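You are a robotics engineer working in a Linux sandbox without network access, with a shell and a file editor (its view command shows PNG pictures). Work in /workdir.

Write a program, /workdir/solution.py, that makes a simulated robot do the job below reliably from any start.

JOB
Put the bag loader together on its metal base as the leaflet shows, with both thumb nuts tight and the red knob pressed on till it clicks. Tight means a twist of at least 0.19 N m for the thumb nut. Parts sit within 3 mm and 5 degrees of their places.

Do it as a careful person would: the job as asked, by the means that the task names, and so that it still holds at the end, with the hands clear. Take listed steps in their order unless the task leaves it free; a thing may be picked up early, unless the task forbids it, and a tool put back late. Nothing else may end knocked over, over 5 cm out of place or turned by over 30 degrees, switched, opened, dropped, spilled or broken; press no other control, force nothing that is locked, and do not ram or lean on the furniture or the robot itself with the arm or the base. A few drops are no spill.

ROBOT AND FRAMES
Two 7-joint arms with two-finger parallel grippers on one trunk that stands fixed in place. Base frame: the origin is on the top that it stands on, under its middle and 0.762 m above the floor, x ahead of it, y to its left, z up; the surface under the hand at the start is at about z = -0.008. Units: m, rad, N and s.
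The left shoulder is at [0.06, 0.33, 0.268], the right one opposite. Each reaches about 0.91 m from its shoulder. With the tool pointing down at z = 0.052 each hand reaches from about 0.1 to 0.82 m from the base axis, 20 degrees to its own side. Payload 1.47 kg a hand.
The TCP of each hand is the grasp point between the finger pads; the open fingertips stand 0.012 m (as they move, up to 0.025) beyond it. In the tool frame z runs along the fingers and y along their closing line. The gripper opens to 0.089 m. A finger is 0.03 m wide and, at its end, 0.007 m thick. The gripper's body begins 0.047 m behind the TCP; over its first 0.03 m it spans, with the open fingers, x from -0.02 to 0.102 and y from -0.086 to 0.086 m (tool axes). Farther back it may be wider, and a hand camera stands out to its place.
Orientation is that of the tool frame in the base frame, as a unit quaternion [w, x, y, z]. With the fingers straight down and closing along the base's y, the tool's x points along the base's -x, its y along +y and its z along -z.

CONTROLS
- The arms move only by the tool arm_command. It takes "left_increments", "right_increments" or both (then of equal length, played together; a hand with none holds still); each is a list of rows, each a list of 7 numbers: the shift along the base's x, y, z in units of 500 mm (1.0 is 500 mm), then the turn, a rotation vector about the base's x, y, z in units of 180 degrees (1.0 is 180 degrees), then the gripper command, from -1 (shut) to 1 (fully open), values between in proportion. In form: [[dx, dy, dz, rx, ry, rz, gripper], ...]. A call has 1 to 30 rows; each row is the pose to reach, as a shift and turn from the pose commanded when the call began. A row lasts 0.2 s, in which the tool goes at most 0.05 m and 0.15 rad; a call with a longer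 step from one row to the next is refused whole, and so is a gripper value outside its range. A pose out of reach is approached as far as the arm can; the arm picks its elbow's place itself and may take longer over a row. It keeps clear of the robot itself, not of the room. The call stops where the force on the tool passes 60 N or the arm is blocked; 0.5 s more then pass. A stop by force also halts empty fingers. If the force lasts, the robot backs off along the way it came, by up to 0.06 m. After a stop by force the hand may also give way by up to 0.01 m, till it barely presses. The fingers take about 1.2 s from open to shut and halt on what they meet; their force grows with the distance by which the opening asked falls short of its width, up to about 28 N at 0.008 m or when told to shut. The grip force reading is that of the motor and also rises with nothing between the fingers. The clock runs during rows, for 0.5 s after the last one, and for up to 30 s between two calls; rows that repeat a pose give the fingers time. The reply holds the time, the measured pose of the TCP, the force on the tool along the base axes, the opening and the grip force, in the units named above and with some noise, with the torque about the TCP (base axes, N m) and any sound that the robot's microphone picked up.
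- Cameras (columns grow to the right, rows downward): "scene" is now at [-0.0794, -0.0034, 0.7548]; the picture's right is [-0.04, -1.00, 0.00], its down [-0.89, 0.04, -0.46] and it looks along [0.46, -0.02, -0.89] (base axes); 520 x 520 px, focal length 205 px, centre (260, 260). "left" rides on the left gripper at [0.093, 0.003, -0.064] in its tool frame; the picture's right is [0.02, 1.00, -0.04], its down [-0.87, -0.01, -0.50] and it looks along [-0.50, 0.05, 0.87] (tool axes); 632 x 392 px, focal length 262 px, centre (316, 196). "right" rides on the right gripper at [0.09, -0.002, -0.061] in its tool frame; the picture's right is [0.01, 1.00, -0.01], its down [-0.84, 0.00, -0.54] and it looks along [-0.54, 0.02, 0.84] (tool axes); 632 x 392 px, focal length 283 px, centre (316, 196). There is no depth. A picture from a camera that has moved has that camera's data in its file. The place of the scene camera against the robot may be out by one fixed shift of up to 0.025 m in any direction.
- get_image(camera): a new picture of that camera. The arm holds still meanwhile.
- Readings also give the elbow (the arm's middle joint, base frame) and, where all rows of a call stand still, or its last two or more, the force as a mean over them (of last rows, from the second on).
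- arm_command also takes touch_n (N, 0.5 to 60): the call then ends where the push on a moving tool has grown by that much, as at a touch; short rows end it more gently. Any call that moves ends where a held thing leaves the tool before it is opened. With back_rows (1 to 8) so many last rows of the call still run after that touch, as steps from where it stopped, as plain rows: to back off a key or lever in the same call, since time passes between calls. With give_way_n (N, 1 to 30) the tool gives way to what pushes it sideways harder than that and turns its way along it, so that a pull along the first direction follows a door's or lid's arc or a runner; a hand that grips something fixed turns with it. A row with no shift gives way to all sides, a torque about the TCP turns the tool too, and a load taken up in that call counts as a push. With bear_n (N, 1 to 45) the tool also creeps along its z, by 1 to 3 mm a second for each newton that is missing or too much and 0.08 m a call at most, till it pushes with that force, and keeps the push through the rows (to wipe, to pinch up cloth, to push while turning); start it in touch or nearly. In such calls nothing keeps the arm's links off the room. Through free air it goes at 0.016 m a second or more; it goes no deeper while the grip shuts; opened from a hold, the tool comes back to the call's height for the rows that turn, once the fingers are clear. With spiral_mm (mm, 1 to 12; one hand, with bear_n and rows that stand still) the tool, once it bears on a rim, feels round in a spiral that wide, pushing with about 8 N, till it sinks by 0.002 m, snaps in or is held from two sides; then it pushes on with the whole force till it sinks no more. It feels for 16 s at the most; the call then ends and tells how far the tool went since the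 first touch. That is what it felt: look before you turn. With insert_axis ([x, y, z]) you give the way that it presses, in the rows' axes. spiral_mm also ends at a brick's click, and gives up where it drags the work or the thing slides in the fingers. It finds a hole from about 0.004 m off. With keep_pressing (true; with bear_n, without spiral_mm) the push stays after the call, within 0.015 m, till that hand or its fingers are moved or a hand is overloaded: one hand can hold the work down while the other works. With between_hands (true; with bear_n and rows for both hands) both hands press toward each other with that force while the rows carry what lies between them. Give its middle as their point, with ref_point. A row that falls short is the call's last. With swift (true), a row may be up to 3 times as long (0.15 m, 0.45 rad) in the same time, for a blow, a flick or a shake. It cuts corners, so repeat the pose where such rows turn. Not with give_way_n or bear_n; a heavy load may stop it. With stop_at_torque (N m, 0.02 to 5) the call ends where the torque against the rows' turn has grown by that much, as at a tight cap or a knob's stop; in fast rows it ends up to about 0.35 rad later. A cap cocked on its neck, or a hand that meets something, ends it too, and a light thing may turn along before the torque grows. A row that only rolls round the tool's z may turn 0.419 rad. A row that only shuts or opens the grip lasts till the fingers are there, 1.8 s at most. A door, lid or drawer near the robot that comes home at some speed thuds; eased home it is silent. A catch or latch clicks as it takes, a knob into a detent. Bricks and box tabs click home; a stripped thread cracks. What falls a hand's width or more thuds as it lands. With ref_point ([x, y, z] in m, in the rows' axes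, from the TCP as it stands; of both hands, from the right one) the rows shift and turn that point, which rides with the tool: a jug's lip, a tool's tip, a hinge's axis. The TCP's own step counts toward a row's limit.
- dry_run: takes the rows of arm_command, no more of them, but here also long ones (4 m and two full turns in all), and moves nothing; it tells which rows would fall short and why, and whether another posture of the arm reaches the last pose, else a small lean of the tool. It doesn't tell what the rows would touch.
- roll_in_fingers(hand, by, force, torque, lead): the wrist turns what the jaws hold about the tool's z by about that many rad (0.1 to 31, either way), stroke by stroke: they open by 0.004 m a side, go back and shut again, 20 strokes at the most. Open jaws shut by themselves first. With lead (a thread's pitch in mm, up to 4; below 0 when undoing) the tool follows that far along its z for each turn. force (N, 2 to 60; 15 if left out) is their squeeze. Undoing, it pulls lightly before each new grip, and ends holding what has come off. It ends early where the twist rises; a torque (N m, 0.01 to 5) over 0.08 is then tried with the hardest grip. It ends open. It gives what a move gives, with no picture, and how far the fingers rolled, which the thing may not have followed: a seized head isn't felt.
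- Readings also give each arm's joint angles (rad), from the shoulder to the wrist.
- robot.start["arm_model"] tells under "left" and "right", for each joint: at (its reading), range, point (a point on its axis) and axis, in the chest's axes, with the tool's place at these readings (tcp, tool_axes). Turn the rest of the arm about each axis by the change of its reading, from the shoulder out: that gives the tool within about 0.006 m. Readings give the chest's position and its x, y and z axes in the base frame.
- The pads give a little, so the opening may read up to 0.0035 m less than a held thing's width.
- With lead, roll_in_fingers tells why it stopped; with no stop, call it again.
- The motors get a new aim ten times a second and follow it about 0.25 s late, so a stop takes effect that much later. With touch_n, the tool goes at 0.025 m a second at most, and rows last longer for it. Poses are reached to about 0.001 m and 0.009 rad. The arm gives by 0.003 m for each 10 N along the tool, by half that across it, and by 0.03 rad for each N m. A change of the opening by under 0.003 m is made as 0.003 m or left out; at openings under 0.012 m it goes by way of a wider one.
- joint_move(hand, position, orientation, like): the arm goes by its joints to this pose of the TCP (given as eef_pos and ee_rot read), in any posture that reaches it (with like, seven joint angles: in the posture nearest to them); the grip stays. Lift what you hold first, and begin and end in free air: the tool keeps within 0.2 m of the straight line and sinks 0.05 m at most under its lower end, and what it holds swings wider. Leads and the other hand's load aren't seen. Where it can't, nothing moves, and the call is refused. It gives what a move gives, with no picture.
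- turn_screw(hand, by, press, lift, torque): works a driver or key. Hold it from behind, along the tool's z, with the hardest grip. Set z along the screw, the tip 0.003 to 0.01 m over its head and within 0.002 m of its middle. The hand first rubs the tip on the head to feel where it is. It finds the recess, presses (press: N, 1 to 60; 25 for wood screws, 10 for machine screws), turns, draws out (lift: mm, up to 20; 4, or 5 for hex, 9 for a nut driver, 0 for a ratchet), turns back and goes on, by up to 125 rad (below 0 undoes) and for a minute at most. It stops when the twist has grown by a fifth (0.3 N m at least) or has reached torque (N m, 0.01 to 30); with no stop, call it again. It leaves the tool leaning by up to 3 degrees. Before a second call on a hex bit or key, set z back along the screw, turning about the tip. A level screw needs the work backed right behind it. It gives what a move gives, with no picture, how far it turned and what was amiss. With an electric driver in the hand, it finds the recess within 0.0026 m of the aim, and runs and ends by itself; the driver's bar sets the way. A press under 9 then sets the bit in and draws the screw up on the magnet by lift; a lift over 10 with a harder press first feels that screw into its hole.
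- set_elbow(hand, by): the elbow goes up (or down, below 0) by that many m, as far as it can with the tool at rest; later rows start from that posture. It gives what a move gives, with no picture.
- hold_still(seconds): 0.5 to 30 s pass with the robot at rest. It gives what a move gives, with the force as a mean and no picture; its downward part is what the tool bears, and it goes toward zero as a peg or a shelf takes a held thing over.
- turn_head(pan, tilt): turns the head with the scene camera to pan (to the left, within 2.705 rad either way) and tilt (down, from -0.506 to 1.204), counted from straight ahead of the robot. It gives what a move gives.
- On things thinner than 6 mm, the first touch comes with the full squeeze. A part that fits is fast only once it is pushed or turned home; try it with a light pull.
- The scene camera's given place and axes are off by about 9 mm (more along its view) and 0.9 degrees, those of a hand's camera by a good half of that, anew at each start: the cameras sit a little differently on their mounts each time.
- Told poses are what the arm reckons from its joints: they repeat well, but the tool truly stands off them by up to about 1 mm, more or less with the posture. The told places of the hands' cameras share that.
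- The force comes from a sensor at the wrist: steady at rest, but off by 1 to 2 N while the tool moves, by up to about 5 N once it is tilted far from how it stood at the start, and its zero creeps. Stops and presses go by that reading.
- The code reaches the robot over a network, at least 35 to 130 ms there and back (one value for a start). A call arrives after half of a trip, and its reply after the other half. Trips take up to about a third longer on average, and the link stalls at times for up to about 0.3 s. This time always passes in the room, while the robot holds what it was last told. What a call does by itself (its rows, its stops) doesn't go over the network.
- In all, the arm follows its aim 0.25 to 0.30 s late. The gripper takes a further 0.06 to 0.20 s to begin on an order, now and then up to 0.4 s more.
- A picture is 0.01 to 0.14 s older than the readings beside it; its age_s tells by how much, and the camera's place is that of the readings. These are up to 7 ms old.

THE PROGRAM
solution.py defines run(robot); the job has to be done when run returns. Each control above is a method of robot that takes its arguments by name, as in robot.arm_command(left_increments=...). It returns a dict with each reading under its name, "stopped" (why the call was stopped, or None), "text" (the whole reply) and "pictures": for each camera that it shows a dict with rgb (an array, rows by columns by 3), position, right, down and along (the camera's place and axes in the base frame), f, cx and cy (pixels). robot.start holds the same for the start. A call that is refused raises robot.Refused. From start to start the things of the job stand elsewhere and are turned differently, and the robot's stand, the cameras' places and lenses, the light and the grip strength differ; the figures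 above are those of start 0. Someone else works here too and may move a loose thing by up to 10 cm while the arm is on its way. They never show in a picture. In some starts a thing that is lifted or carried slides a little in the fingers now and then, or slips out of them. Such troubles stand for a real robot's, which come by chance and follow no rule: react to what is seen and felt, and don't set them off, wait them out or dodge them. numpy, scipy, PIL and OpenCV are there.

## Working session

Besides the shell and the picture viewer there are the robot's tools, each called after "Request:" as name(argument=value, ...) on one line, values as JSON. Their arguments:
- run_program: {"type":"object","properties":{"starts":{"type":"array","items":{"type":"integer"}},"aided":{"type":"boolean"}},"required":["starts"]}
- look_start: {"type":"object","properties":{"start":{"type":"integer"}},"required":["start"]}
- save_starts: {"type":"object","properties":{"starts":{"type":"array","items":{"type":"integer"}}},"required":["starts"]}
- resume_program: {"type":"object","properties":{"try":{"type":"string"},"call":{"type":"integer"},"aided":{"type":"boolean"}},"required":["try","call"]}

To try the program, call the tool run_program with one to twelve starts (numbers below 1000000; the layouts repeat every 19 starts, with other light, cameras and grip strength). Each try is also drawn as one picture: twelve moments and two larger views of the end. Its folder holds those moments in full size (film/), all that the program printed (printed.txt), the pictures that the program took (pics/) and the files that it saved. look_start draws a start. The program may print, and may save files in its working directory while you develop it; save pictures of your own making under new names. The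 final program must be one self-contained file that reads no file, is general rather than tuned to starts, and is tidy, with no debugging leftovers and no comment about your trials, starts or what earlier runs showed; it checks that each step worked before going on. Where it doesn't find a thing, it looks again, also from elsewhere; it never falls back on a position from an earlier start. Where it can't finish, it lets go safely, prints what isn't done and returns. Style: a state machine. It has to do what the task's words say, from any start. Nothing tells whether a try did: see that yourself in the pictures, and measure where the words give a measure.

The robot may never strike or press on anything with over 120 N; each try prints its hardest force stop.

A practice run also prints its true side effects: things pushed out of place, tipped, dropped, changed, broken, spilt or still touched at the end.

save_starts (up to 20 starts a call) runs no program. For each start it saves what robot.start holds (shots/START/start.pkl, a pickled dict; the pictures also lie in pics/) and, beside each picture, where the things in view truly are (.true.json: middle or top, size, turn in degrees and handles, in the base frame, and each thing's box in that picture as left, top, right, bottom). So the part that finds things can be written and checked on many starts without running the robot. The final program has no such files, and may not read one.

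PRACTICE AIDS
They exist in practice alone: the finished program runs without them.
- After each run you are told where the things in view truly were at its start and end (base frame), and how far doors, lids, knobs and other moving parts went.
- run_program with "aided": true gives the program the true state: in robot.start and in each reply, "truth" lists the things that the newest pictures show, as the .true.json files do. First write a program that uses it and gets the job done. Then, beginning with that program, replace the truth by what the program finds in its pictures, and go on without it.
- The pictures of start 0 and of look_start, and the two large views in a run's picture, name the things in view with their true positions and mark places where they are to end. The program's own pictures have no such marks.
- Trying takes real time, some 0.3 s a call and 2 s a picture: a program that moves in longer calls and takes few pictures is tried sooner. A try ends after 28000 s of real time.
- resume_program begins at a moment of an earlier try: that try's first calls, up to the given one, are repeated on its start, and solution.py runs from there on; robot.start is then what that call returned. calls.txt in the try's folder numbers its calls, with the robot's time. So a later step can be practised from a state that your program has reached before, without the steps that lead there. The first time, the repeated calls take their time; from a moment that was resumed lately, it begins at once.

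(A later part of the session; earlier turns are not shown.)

View /workdir/view/m0.png

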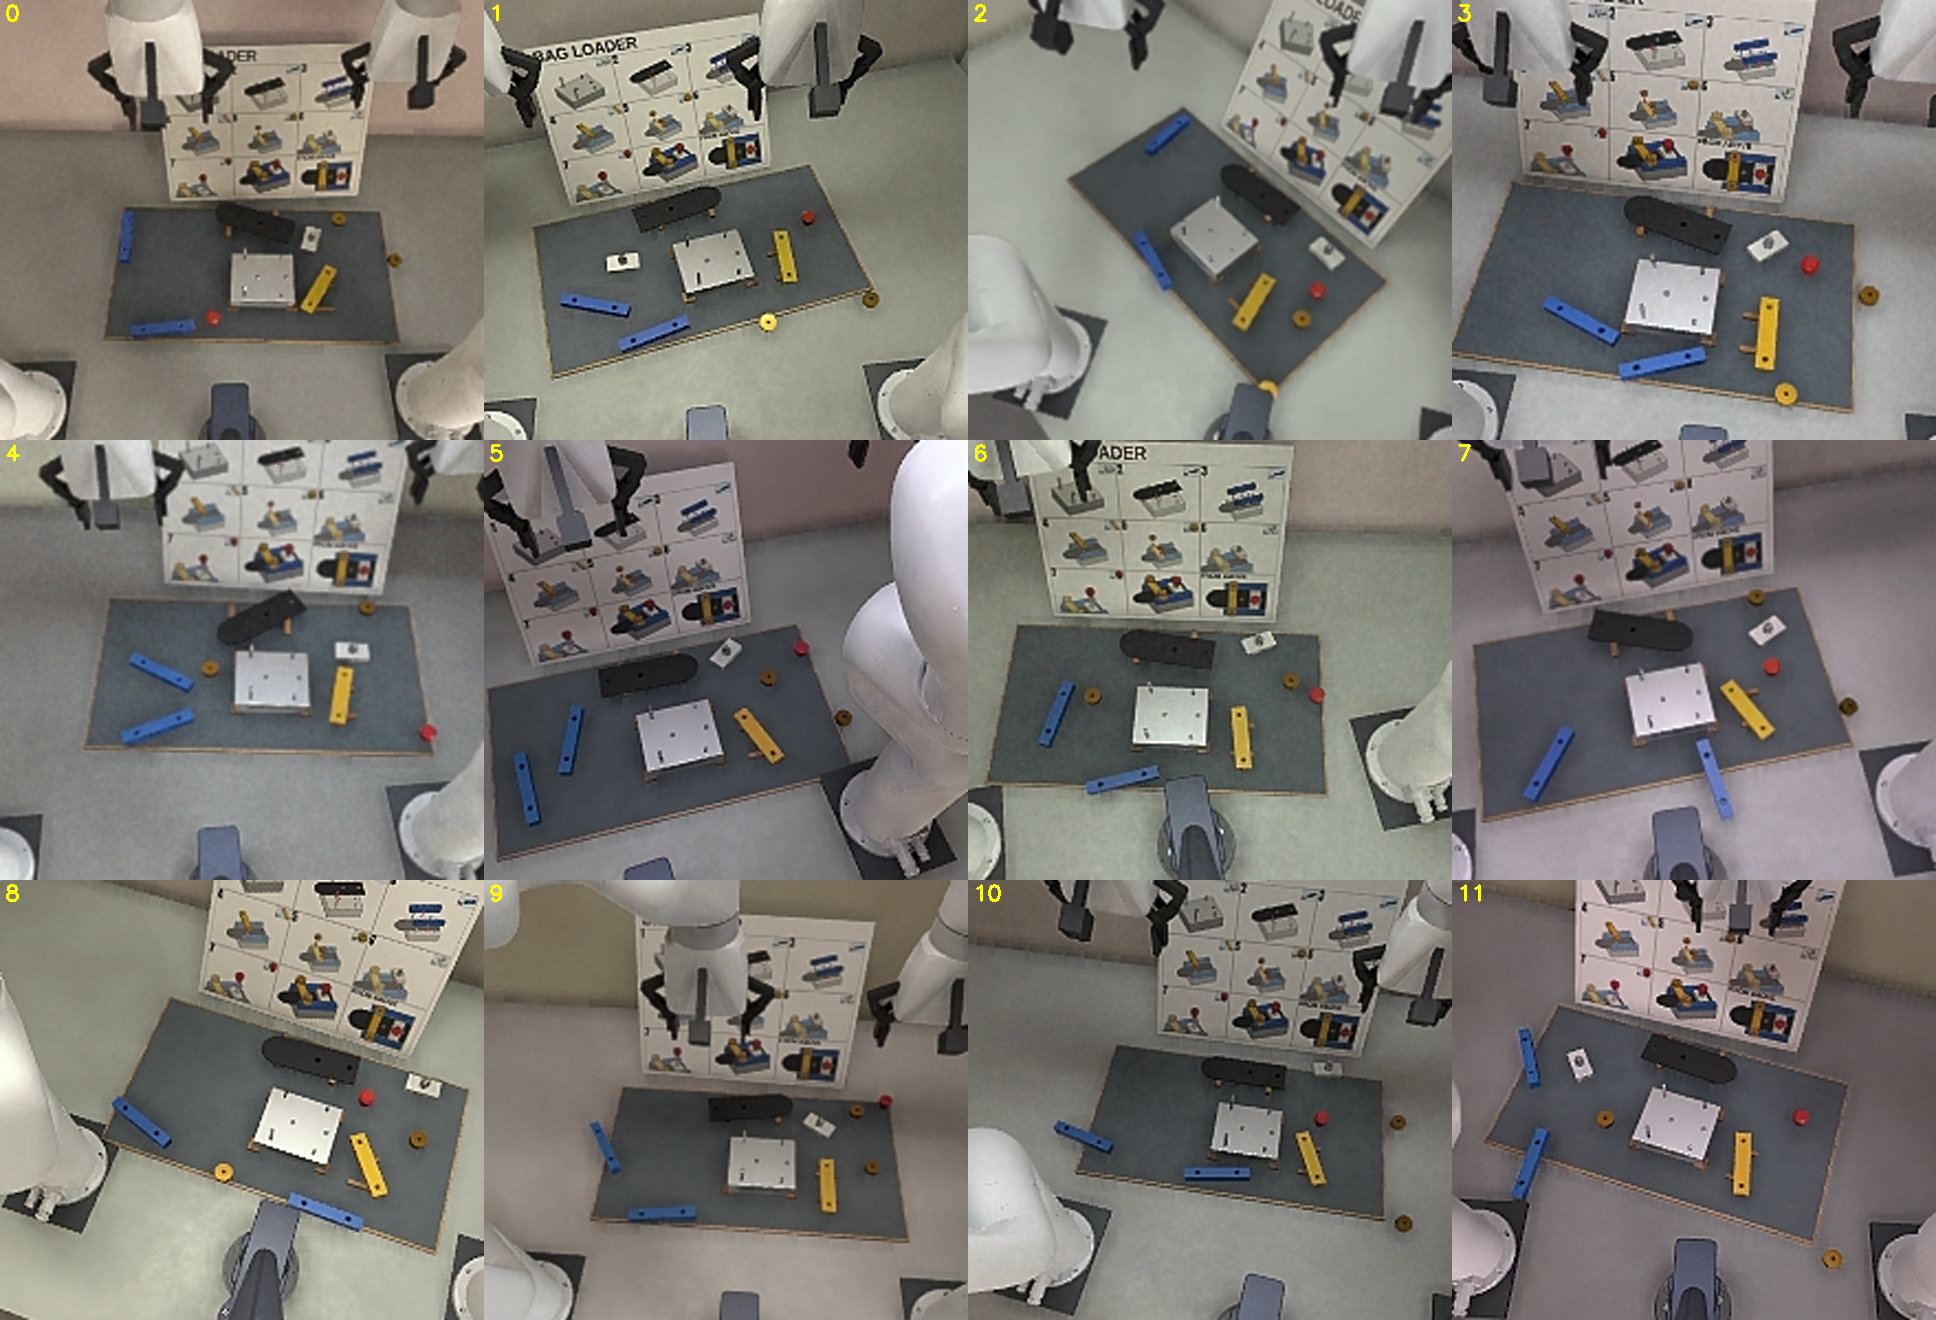

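```bash
cd /workdir && cat > dev/lib0.py <<'E'
import numpy as np, pickle, cv2
from scipy.spatial.transform import Rotation as Rot

def quat2R(q): return Rot.from_quat([q[1],q[2],q[3],q[0]]).as_matrix()
def R2quat(R):
    q=Rot.from_matrix(R).as_quat(); return [float(q[3]),float(q[0]),float(q[1]),float(q[2])]
DOWN=np.diag([-1.,1,-1])
def Rz(a): return Rot.from_rotvec([0,0,a]).as_matrix()
def Ry(a): return Rot.from_rotvec([0,a,0]).as_matrix()
def Rx(a): return Rot.from_rotvec([a,0,0]).as_matrix()
def down(yaw=0,pitch=0): return Rz(yaw)@Ry(pitch)@DOWN
class Bot:
    def __init__(s,robot):
        s.r=robot; s.last=robot.start; s.grip={h:(1. if robot.start[h+'_grasp_force']<5 else -1.) for h in('left','right')}; s.n=0; s.shots=[]
    def pose(s,h): return np.array(s.last[h+'_eef_pos']),quat2R(s.last[h+'_ee_rot'])
    def take(s,r):
        if 'left_eef_pos' in r: s.last=r
        return r
    def move(s,h,p,R=None,grip=None,step=0.04,hold=0,**kw):
        p0,R0=s.pose(h)
        if R is None: R=R0
        if grip is not None: s.grip[h]=grip
        d=np.array(p)-p0; w=Rot.from_matrix(R@R0.T).as_rotvec()
        n=int(max(1,np.ceil(np.linalg.norm(d)/step),np.ceil(np.linalg.norm(w)/0.14)))
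        rows=[[*(d*k/n/0.5),*(w*k/n/np.pi),s.grip[h]] for k in range(1,n+1)]
        rows=[[float(x) for x in r] for r in rows+[rows[-1]]*hold]
        r=s.take(s.r.arm_command(**{h+'_increments':rows},**kw))
        p1,R1=s.pose(h)
        print(h,'move err',np.round((p1-p)*1000,1),np.round(np.degrees(Rot.from_matrix(R1@R.T).as_rotvec()),2),'stop',r['stopped'],'F',r[h+'_wrist_force'],'w',r[h+'_gripper_width'],'t',r['time'])
        return r
    def shot(s,cam,tag=''):
        r=s.take(s.r.get_image(camera=cam))
        d=dict(r); d['tag']=tag; d['cam']=cam
        s.shots.append(d)
        return r['pictures'][cam]
    def save(s): pickle.dump(s.shots,open('shots.pkl','wb'))
def things(r,name): 
    t=r['truth']
    if isinstance(t,dict): t=t['things']
    return [x for x in t if x['name']==name]
E
cat dev/lib0.py > solution.py; cat >> solution.py <<'E'
def run(robot):
    b=Bot(robot); S=robot.start
    print(S['truth'])
    L=things(S,'bag loader leaflet')[0]
    c=np.array(L['centre']); yaw=np.radians(L['yaw']+90)
    tilt=np.arctan2(L['size'][1],L['size'][2])
    up=Rz(yaw)@np.array([np.sin(tilt),0,np.cos(tilt)]); nrm=Rz(yaw)@np.array([-np.cos(tilt),0,np.sin(tilt)]); lf=Rz(yaw)@np.array([0,1,0])
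    r=b.move('left',[0.35,0.35,0.3])
    print(r['text']); print(r.keys())
    camt=np.array([0.09,0,-0.061])
    R=down(yaw,-np.radians(25))
    try:
        for (u,v,dist) in [(0,0,0.28),(0.11,0.09,0.16),(0,0.09,0.16),(-0.11,0.09,0.16),(-0.11,0.01,0.16),(0,0.01,0.16),(0.11,0.01,0.16)]:
            cam=c+lf*u+up*v+nrm*dist
            b.move('right',cam-R@camt,R)
            b.shot('right')
        print(b.last['text'])
        R=down(yaw,-np.radians(5))
        for u in (0.11,0,-0.11):
            al=R@np.array([-0.54,0,0.84])
            cam=c+lf*u+up*-0.075-al*0.16
            b.move('right',cam-R@camt,R)
            b.shot('right')
        for n in ['loader base','nose plate','pusher block','bridge bar','thumb nut','pusher knob','guide rail']:
            t=things(S,n)[0]
            p=np.array(t['centre']); p[2]=t['foot_top_z'][1]
            b.move('right',[*b.pose('right')[0][:2],0.14])
            b.move('right',[p[0],p[1],0.14],down())
            b.move('right',p+[0.02,0,0.035])
            b.shot('right',n)
    finally:
        b.save()
E
```

```text
(no output)
```

Request:
run_program(starts=[0], aided=true)

```text
start 0: the program ran to its end; ended at 49 s after 49 calls; force stops 0; side effects: none; picture: runs/003_start0/film.png
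truly, at the start (base frame, m): nose plate middle [0.406, -0.047, 0.014], turned -111.0 degrees; guide rail middle [0.191, 0.118, 0.009], turned -85.0 degrees; guide rail middle [0.379, 0.197, 0.009], turned 1.0 degrees; bridge bar middle [0.26, -0.161, 0.012], turned 57.0 degrees; pusher block middle [0.365, -0.156, 0.016], turned 72.0 degrees; thumb nut middle [0.319, -0.31, 0.001], turned -113.0 degrees; thumb nut middle [0.407, -0.214, 0.008], turned -85.0 degrees; pusher knob middle [0.207, 0.03, 0.013], turned 85.0 degrees; bag loader leaflet middle [0.557, -0.071, 0.12], turned -89.0 degrees; loader base middle [0.278, -0.058, 0.033], turned -92.0 degrees; bag loader kitting board middle [0.306, -0.041, 0.002], turned -92.0 degrees
truly, at the end (base frame, m): nose plate middle [0.406, -0.047, 0.014], turned -111.0 degrees; guide rail middle [0.191, 0.118, 0.009], turned -85.0 degrees; guide rail middle [0.379, 0.197, 0.009], turned 1.0 degrees; bridge bar middle [0.26, -0.161, 0.012], turned 57.0 degrees; pusher block middle [0.365, -0.156, 0.016], turned 72.0 degrees; thumb nut middle [0.319, -0.31, 0.001], turned -113.0 degrees; thumb nut middle [0.407, -0.214, 0.008], turned -85.0 degrees; pusher knob middle [0.207, 0.03, 0.013], turned 85.0 degrees; loader base middle [0.278, -0.059, 0.033], turned -92.0 degrees; bag loader kitting board middle [0.306, -0.041, 0.002], turned -92.0 degrees; bag loader leaflet middle [0.557, -0.071, 0.12], turned -89.0 degrees
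nts allow a turn about the tool's z of: [6.109, -0.698]
chest position: [-0.0001, 0.0001, 0.268]
chest axes: [[1.0, 0.0, 0.0], [0.0, 1.0, 0.0], [0.0, 0.0, 1.0]]
head pan, tilt: [-0.042, 1.096]
right move err [ 0.3  0.5 -0.1] [-0.17  0.07  0.14] stop None F [-0.3, -0.1, -0.3] w 0.0889 t 15.1
right move err [-0.1 -0.6 -0.4] [-0.05 -0.04  0.14] stop None F [-0.2, 0.1, -0.4] w 0.0889 t 16.5
right move err [-0.1 -0.   0.8] [ 0.17 -0.04  0.27] stop None F [-0.2, 0.1, -0.1] w 0.0889 t 17.8
right move err [0.1 0.4 0.1] [-0.23 -0.   -0.01] stop None F [0.3, 0.1, -0.1] w 0.0889 t 18.7
right move err [ 0.7 -0.3 -0.2] [ 0.34  0.   -0.11] stop None F [0.2, 0.3, -0.2] w 0.0889 t 21.5
right move err [-0.7  0.3  0.2] [0. 0. 0.] stop None F [-0.1, -0.4, 0.0] w 0.0889 t 23.4
right move err [ 0.1  0.5 -0.2] [ 0.11 -0.11 -0.  ] stop None F [0.4, 0.0, 0.4] w 0.0889 t 24.2
right move err [ 0.5 -0.3 -0.7] [-0.34  0.23 -0.11] stop None F [0.0, 0.3, -0.3] w 0.0889 t 25.5
right move err [-0.8  0.1  0.1] [ 0.11 -0.23  0.12] stop None F [0.1, -0.3, 0.0] w 0.0889 t 26.8
right move err [ 0.3 -0.2  1.1] [ 0.11 -0.11 -0.11] stop None F [0.2, 0.1, -0.4] w 0.0889 t 28.1
right move err [-0.7  0.6 -0.7] [-0.11  0.    0.  ] stop None F [0.1, 0.2, -0.1] w 0.0889 t 29.7
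right move err [ 0.3 -0.5  0.1] [ 0.    0.57 -0.12] stop None F [0.5, 0.7, 0.1] w 0.0889 t 30.7
right move err [ 0.2 -0.4 -0.5] [ 0.23 -0.23 -0.  ] stop None F [0.0, 0.4, 0.1] w 0.0889 t 31.8
right move err [-0.2  0.2  0.6] [-0.23 -0.34 -0.11] stop None F [0.4, 0.2, -0.1] w 0.0889 t 33.2
right move err [ 0.4  0.1 -0.5] [-0.23  0.34 -0.  ] stop None F [-0.1, 0.1, -0.1] w 0.0889 t 34.5
right move err [-0.5  0.3  0.4] [ 0.34 -0.34  0.  ] stop None F [0.5, 0.2, 0.0] w 0.0889 t 35.8
right move err [-0.4 -0.5 -0.2] [0.23 0.34 0.46] stop None F [0.0, 0.0, 0.0] w 0.0889 t 37.2
right move err [ 0.8  0.3 -0.6] [-0.34 -0.   -0.11] stop None F [0.2, 0.2, -0.6] w 0.0889 t 38.6
right move err [-0.3  0.2  0.3] [ 0.   -0.23  0.11] stop None F [0.1, 0.1, -0.2] w 0.0889 t 39.9
right move err [ 1.  -0.8  0.8] [ 0.    0.23 -0.23] stop None F [0.2, -0.2, 0.2] w 0.0889 t 43.3
right move err [-1.4  0.8 -0.1] [0. 0. 0.] stop None F [0.1, -0.4, -0.2] w 0.0889 t 45.3
right move err [ 0.3 -0.6  0.1] [ 0.11 -0.11  0.11] stop None F [-0.1, 0.2, -0.2] w 0.0889 t 46.6
right move err [-0.1  0.4  0. ] [-0.11  0.23 -0.23] stop None F [-0.5, 0.1, 0.1] w 0.0889 t 47.9
right move err [ 0.4 -0.3 -0.5] [ 0.11 -0.    0.11] stop None F [0.4, -0.2, 0.1] w 0.0889 t 49.2
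```

```bash
cd /workdir && ls -R runs/003_start0 | head -80; head -c 9000 runs/003_start0/printed.txt; cat runs/003_start0/calls.txt | head -8 | cut -c1-300
```

```text
runs/003_start0:
calls.txt
film
film.png
pics
printed.txt
shots.pkl
solution.py

runs/003_start0/film:
00_0s.png
01_7s.png
02_13s.png
03_13s.png
04_18s.png
05_23s.png
06_30s.png
07_36s.png
08_43s.png
09_43s.png
10_49s.png
11_49s.png

runs/003_start0/pics:
000_left.json
000_left.png
000_right.json
000_right.png
000_scene.json
000_scene.png
003_right.json
003_right.png
006_right.json
006_right.png
008_right.json
008_right.png
010_right.json
010_right.png
012_right.json
012_right.png
015_right.json
015_right.png
017_right.json
017_right.png
019_right.json
019_right.png
021_right.json
021_right.png
024_right.json
024_right.png
029_right.json
029_right.png
033_right.json
033_right.png
038_right.json
038_right.png
042_right.json
042_right.png
047_right.json
047_right.png
052_right.json
052_right.png
057_right.json
057_right.png
[{'name': 'nose plate', 'centre': [0.406, -0.047, 0.014], 'size': [0.157, 0.052, 0.004], 'yaw': -111.0, 'tilt': 0, 'foot_top_z': [0.012, 0.016]}, {'name': 'guide rail', 'centre': [0.191, 0.118, 0.009], 'size': [0.107, 0.017, 0.017], 'yaw': -85.0, 'tilt': 0, 'foot_top_z': [0.0, 0.017]}, {'name': 'guide rail', 'centre': [0.379, 0.197, 0.009], 'size': [0.107, 0.017, 0.017], 'yaw': 1.0, 'tilt': 0, 'foot_top_z': [0.0, 0.017]}, {'name': 'bridge bar', 'centre': [0.26, -0.161, 0.012], 'size': [0.022, 0.096, 0.008], 'yaw': 57.0, 'tilt': 0, 'foot_top_z': [0.008, 0.016]}, {'name': 'pusher block', 'centre': [0.365, -0.156, 0.016], 'size': [0.028, 0.052, 0.031], 'yaw': 72.0, 'tilt': 0, 'foot_top_z': [0.0, 0.032]}, {'name': 'thumb nut', 'centre': [0.319, -0.31, 0.001], 'size': [0.026, 0.026, 0.015],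 'yaw': -113.0, 'tilt': 16, 'foot_top_z': [-0.011, 0.013]}, {'name': 'thumb nut', 'centre': [0.407, -0.214, 0.008], 'size': [0.026, 0.026, 0.015], 'yaw': -85.0, 'tilt': 0, 'foot_top_z': [0.0, 0.016]}, {'name': 'pusher knob', 'centre': [0.207, 0.03, 0.013], 'size': [0.024, 0.024, 0.025], 'yaw': 85.0, 'tilt': 0, 'foot_top_z': [0.0, 0.025]}, {'name': 'bag loader leaflet', 'centre': [0.557, -0.071, 0.12], 'size': [0.382, 0.169, 0.257], 'yaw': -89.0, 'tilt': 0, 'foot_top_z': [-0.008, 0.249]}, {'name': 'loader base', 'centre': [0.278, -0.058, 0.033], 'size': [0.111, 0.093, 0.064], 'yaw': -92.0, 'tilt': 0, 'foot_top_z': [0.0, 0.065]}, {'name': 'bag loader kitting board', 'centre': [0.306, -0.041, 0.002], 'size': [0.518, 0.278, 0.02], 'yaw': -92.0, 'tilt': 0, 'foot_top_z': [-0.008, 0.012]}]
left move err [-0.2  0.3  0.2] [-0.11  0.    0.  ] stop None F [0.1, -0.1, 0.1] w 0.0889 t 2.4
time: 2.4
left_eef_pos: [0.3498, 0.3503, 0.3002]
left_ee_rot: [0.0, 0.0, 1.0, -0.001]
left_wrist_force: [0.1, -0.1, 0.1]
left_torque: [0.01, 0.01, 0.0]
left_gripper_width: 0.0889
left_grasp_force: 0.1
left_joint angles: [0.517, -0.733, -0.422, 2.395, -0.279, 1.44, -2.909]
left_elbow: [-0.0689, 0.428, 0.5182]
right_eef_pos: [0.4617, -0.2482, 0.267]
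right_ee_rot: [0.0, 0.0, 1.0, 0.0]
right_wrist_force: [-0.2, -0.1, -0.3]
right_torque: [0.01, -0.04, 0.0]
right_gripper_width: 0.0889
right_grasp_force: 0.0
right_joint angles: [1.593, -0.663, -1.11, 2.124, -0.595, 1.388, -2.435]
right_elbow: [0.1111, -0.491, 0.5129]
left joints allow a turn about the tool's z of: [1.396, -6.283]
chest position: [-0.0001, 0.0001, 0.268]
chest axes: [[1.0, 0.0001, 0.0], [-0.0001, 1.0, 0.0], [0.0, 0.0, 1.0]]
head pan, tilt: [-0.042, 1.096]
dict_keys(['stopped', 'text', 'time', 'left_eef_pos', 'left_ee_rot', 'left_wrist_force', 'left_torque', 'left_gripper_width', 'left_grasp_force', 'left_joint angles', 'left_elbow', 'right_eef_pos', 'right_ee_rot', 'right_wrist_force', 'right_torque', 'right_gripper_width', 'right_grasp_force', 'right_joint angles', 'right_elbow', "left joints allow a turn about the tool's z of", 'chest position', 'chest axes', 'head pan, tilt', 'truth', 'pictures'])
right move err [ 0.4 -1.3  0.8] [ 0.14  0.04 -0.03] stop None F [-0.2, 0.4, -0.3] w 0.0889 t 4.8
right move err [-0.1  1.1 -0.2] [0.11 0.04 0.08] stop None F [-0.5, 0.7, -0.2] w 0.0889 t 7.3
right move err [-0.9  0.3 -0.9] [0.   0.04 0.06] stop None F [-0.6, 0.6, -0.6] w 0.0889 t 8.6
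right move err [0.2 0.4 0.1] [0.11 0.04 0.08] stop None F [-0.4, 0.6, -0.4] w 0.0889 t 9.9
right move err [ 0.3 -0.5  1.1] [ 0.03 -0.07 -0.06] stop None F [-0.2, 0.7, -0.5] w 0.0889 t 11.2
right move err [ 0.2 -0.5 -0.8] [-0.06 -0.07 -0.19] stop None F [-0.3, 0.3, -0.1] w 0.0889 t 12.5
right move err [-0.3 -0.1  0.2] [-0.15 -0.07 -0.33] stop None F [-0.3, 0.7, -0.3] w 0.0889 t 13.8
time: 13.8
left_eef_pos: [0.3499, 0.3498, 0.3001]
left_ee_rot: [0.0, 0.0, 1.0, 0.0]
left_wrist_force: [-0.1, 0.0, 0.2]
left_torque: [0.01, -0.02, 0.0]
left_gripper_width: 0.0889
left_grasp_force: 0.0
left_joint angles: [0.517, -0.733, -0.421, 2.395, -0.279, 1.44, -2.908]
left_elbow: [-0.0689, 0.428, 0.5182]
right_eef_pos: [0.5339, 0.0385, 0.1992]
right_ee_rot: [0.217, -0.006, 0.976, 0.0]
right_wrist_force: [-0.3, 0.7, -0.3]
right_torque: [-0.1, -0.08, -0.04]
right_gripper_width: 0.0889
right_grasp_force: 0.0
right_joint angles: [1.513, 0.37, -0.853, 1.937, -0.019, 0.623, -2.398]
right_elbow: [0.1069, -0.1941, 0.529]
right joints allow a turn about the tool's z of: [6.109, -0.698]
chest position: [-0.0001, 0.0001, 0.268]
chest axes: [[1.0, 0.0, 0.0], [0.0, 1.0, 0.0], [0.0, 0.0, 1.0]]
head pan, tilt: [-0.042, 1.096]
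right move err [ 0.3  0.5 -0.1] [-0.17  0.07  0.14] stop None F [-0.3, -0.1, -0.3] w 0.0889 t 15.1
right move err [-0.1 -0.6 -0.4] [-0.05 -0.04  0.14] stop None F [-0.2, 0.1, -0.4] w 0.0889 t 16.5
right move err [-0.1 -0.   0.8] [ 0.17 -0.04  0.27] stop None F [-0.2, 0.1, -0.1] w 0.0889 t 17.8
right move err [0.1 0.4 0.1] [-0.23 -0.   -0.01] stop None F [0.3, 0.1, -0.1] w 0.0889 t 18.7
right move err [ 0.7 -0.3 -0.2] [ 0.34  0.   -0.11] stop None F [0.2, 0.3, -0.2] w 0.0889 t 21.5
right move err [-0.7  0.3  0.2] [0. 0. 0.] stop None F [-0.1, -0.4, 0.0] w 0.0889 t 23.4
right move err [ 0.1  0.5 -0.2] [ 0.11 -0.11 -0.  ] stop None F [0.4, 0.0, 0.4] w 0.0889 t 24.2
right move err [ 0.5 -0.3 -0.7] [-0.34  0.23 -0.11] stop None F [0.0, 0.3, -0.3] w 0.0889 t 25.5
right move err [-0.8  0.1  0.1] [ 0.11 -0.23  0.12] stop None F [0.1, -0.3, 0.0] w 0.0889 t 26.8
right move err [ 0.3 -0.2  1.1] [ 0.11 -0.11 -0.11] stop None F [0.2, 0.1, -0.4] w 0.0889 t 28.1
right move err [-0.7  0.6 -0.7] [-0.11  0.    0.  ] stop None F [0.1, 0.2, -0.1] w 0.0889 t 29.7
right move err [ 0.3 -0.5  0.1] [ 0.    0.57 -0.12] stop None F [0.5, 0.7, 0.1] w 0.0889 t 30.7
right move err [ 0.2 -0.4 -0.5] [ 0.23 -0.23 -0.  ] stop None F [0.0, 0.4, 0.1] w 0.0889 t 31.8
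right move err [-0.2  0.2  0.6] [-0.23 -0.34 -0.11] stop None F [0.4, 0.2, -0.1] w 0.0889 t 33.2
right move err [ 0.4  0.1 -0.5] [-0.23  0.34 -0.  ] stop None F [-0.1, 0.1, -0.1] w 0.0889 t 34.5
right move err [-0.5  0.3  0.4] [ 0.34 -0.34  0.  ] stop None F [0.5, 0.2, 0.0] w 0.0889 t 35.8
right move err [-0.4 -0.5 -0.2] [0.23 0.34 0.46] stop None F [0.0, 0.0, 0.0] w 0.0889 t 37.2
right move err [ 0.8  0.3 -0.6] [-0.34 -0.   -0.11] stop None F [0.2, 0.2, -0.6] w 0.0889 t 38.6
right move err [-0.3  0.2  0.3] [ 0.   -0.23  0.11] stop None F [0.1, 0.1, -0.2] w 0.0889 t 39.9
right move err [ 1.  -0.8  0.8] [ 0.    0.23 -0.23] stop None F [0.2, -0.2, 0.2] w 0.0889 t 43.3
right move err [-1.4  0.8 -0.1] [0. 0. 0.] stop None F [0.1, -0.4, -0.2] w 0.0889 t 45.3
right move err [ 0.3 -0.6  0.1] [ 0.11 -0.11  0.11] stop None F [-0.1, 0.2, -0.2] w 0.0889 t 46.6
right move err [-0.1  0.4  0. ] [-0.11  0.23 -0.23] stop None F [-0.5, 0.1, 0.1] w 0.0889 t 47.9
right move err [ 0.4 -0.3 -0.5] [ 0.11 -0.    0.11] stop None F [0.4, -0.2, 0.1] w 0.0889 t 49.2
1 2.4 s arm_command
2 4.8 s arm_command
3 4.9 s get_image
4 7.3 s arm_command
5 7.4 s get_image
6 8.6 s arm_command
7 8.7 s get_image
8 9.9 s arm_command
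```

View /workdir/runs/003_start0/film.png

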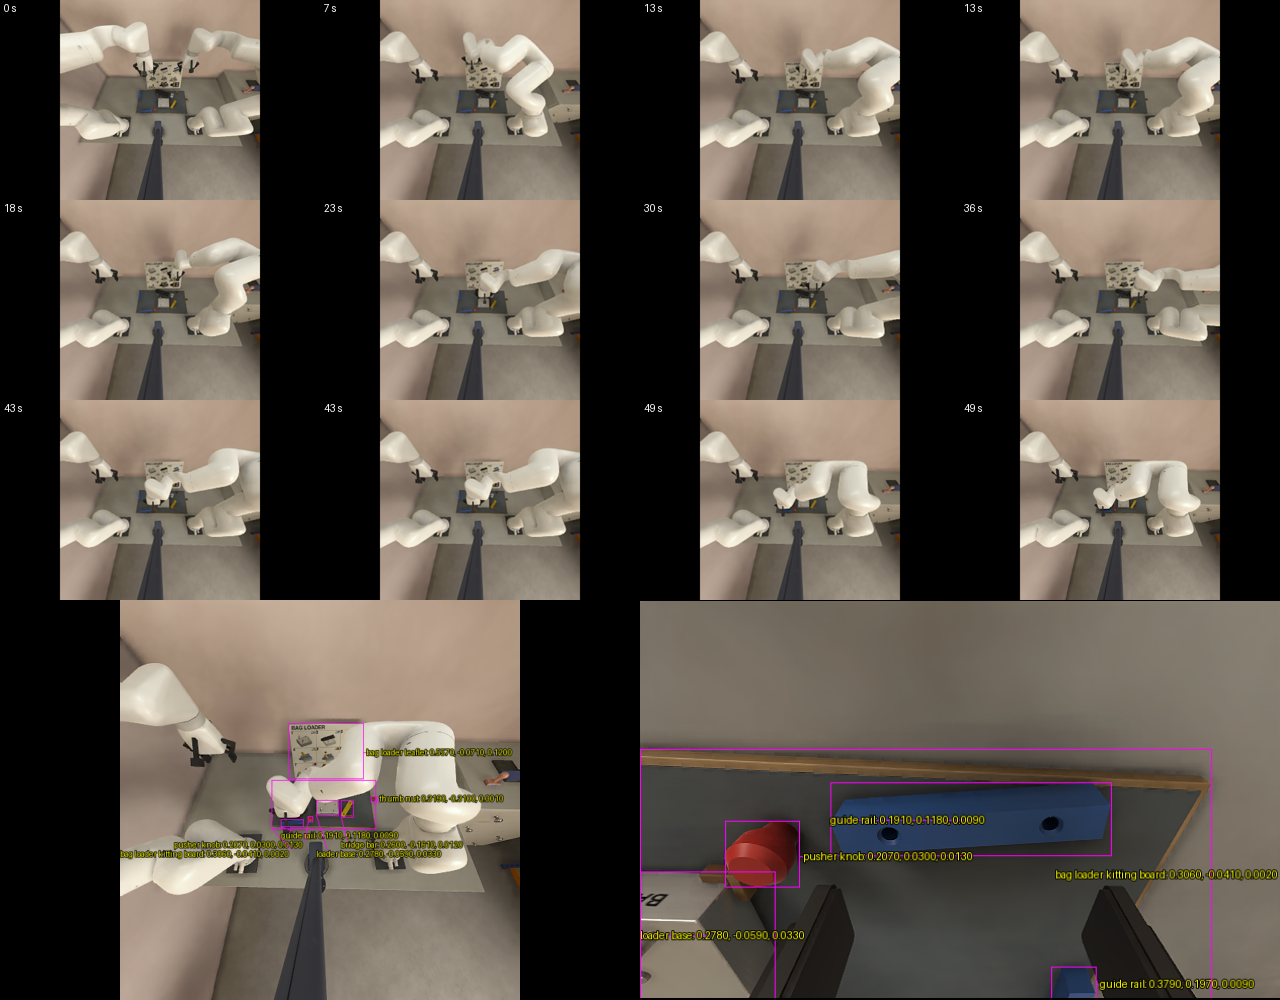

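```bash
cd /workdir && cat > dev/tile.py <<'E'
import sys,cv2,numpy as np
# usage: tile.py out scale cols rot files...
out,sc,cols,rot=sys.argv[1],float(sys.argv[2]),int(sys.argv[3]),int(sys.argv[4])
ims=[]
for f in sys.argv[5:]:
    im=cv2.imread(f)
    if rot&1: im=im[::-1,::-1]
    if rot&2: im=(255*(im/255.)**0.65).astype(np.uint8)
    im=cv2.resize(im,None,fx=sc,fy=sc,interpolation=cv2.INTER_CUBIC if sc>1 else cv2.INTER_AREA)
    cv2.putText(im,'/'.join(f.split('/')[-3:]).replace('pics/',''),(5,15),0,0.45,(0,255,255),1)
    ims.append(im)
H=max(i.shape[0] for i in ims);W=max(i.shape[1] for i in ims)
ims=[np.pad(i,((0,H-i.shape[0]),(0,W-i.shape[1]),(0,0))) for i in ims]
while len(ims)%cols: ims.append(ims[0]*0)
cv2.imwrite(out,np.vstack([np.hstack(ims[i:i+cols]) for i in range(0,len(ims),cols)]))
E
P=runs/003_start0/pics; python3 dev/tile.py view/a.jpg 1.4 2 3 $P/003_right.png $P/006_right.png $P/008_right.png $P/010_right.png $P/012_right.png $P/015_right.png;  python3 dev/tile.py view/b.jpg 1.4 2 3 $P/017_right.png $P/019_right.png $P/021_right.png $P/024_right.png
```

```text
(no output)
```

View /workdir/view/a.jpg

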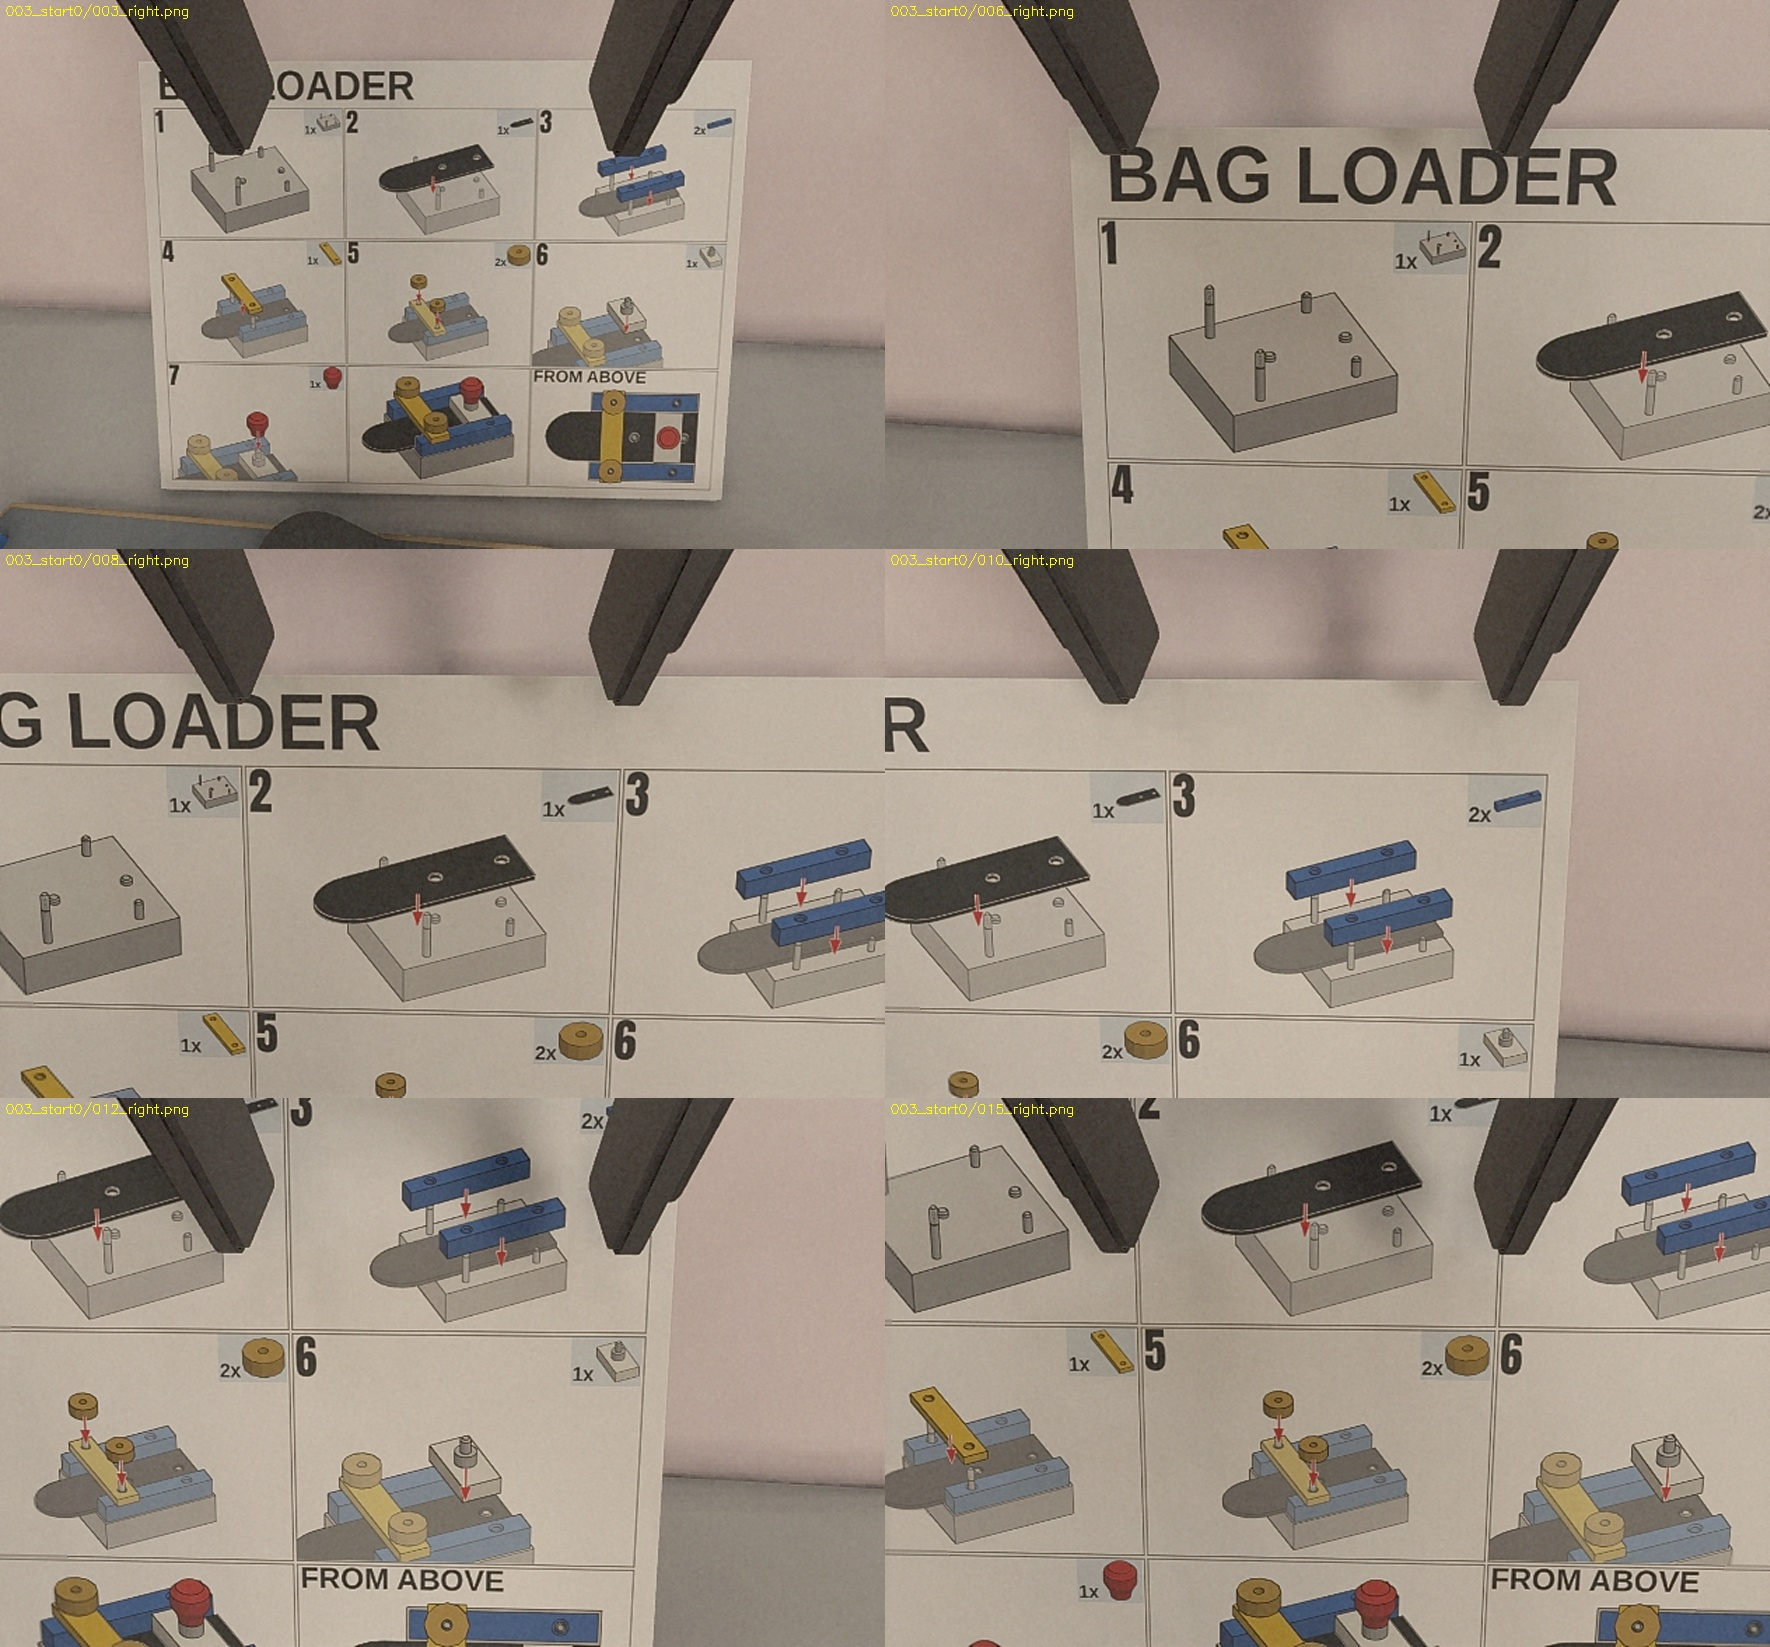

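View /workdir/view/b.jpg

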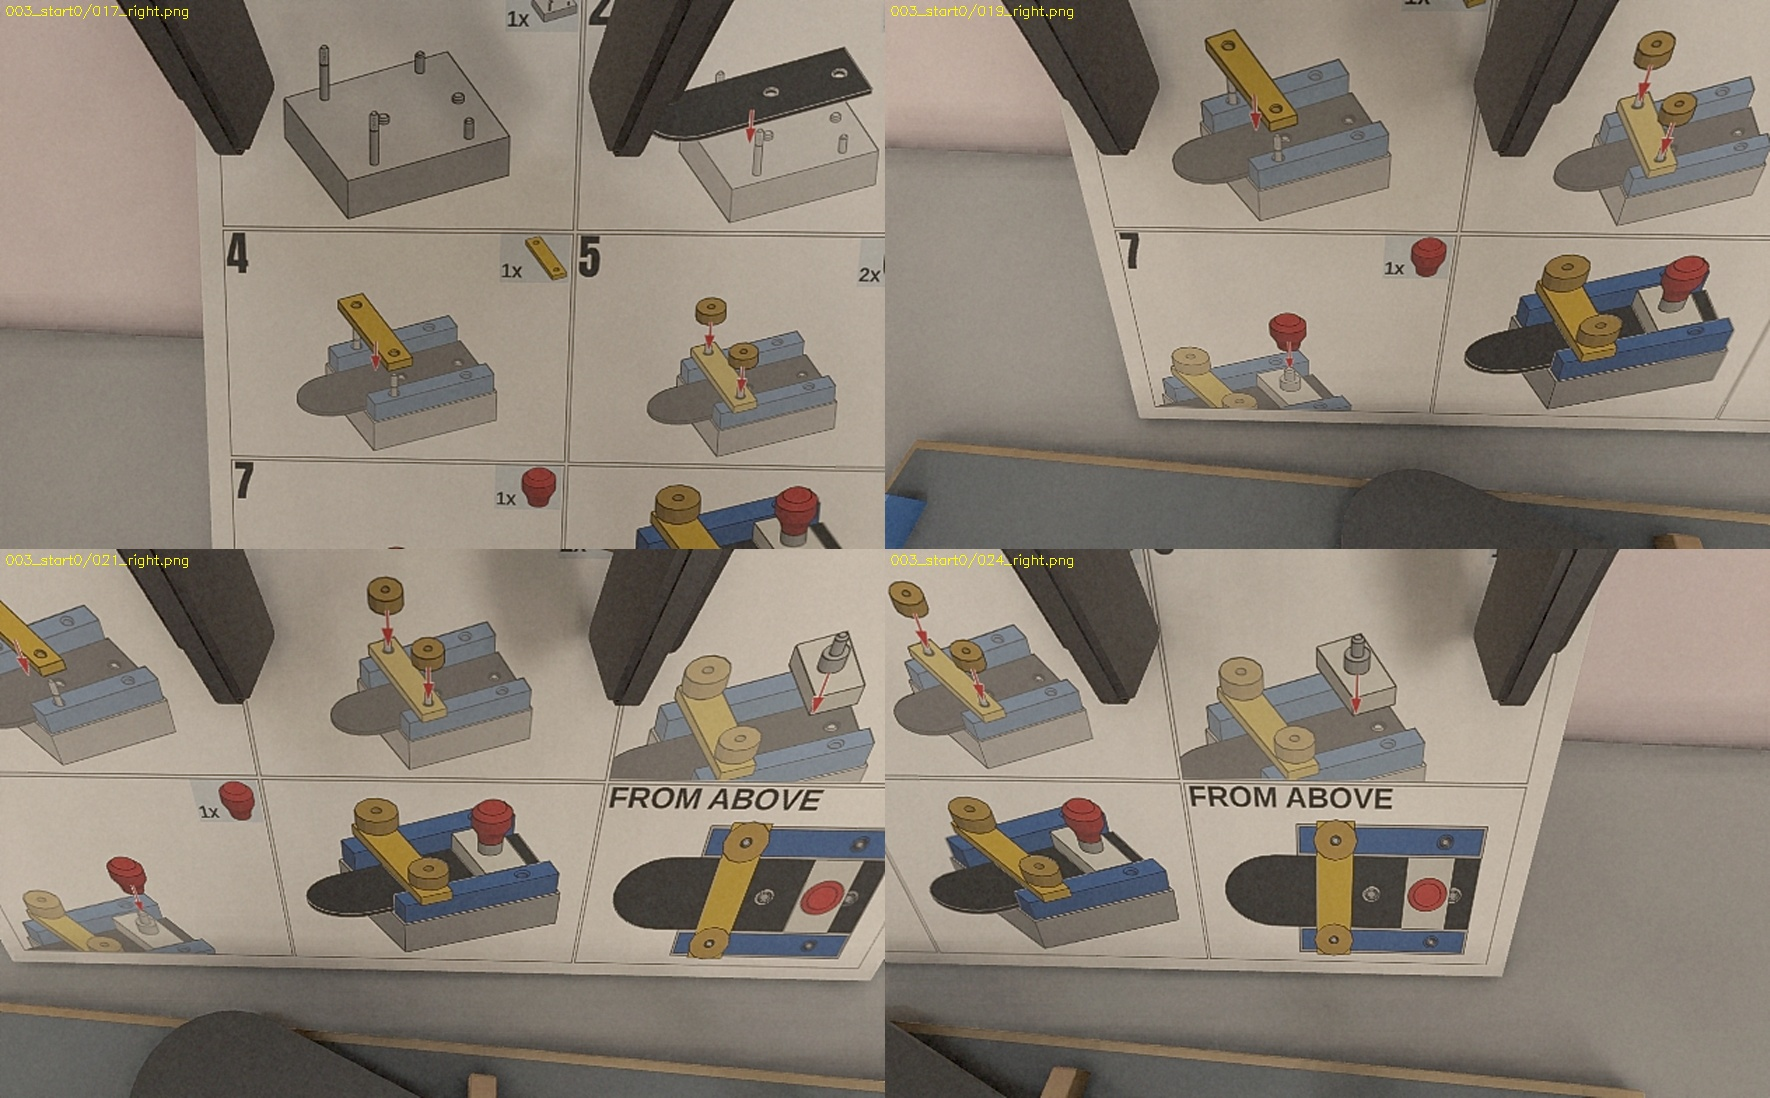

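```bash
cd /workdir && P=runs/003_start0/pics; python3 dev/tile.py view/a.jpg 1.4 2 3 $P/029_right.png $P/033_right.png $P/038_right.png $P/042_right.png $P/047_right.png $P/052_right.png
```

```text
(no output)
```

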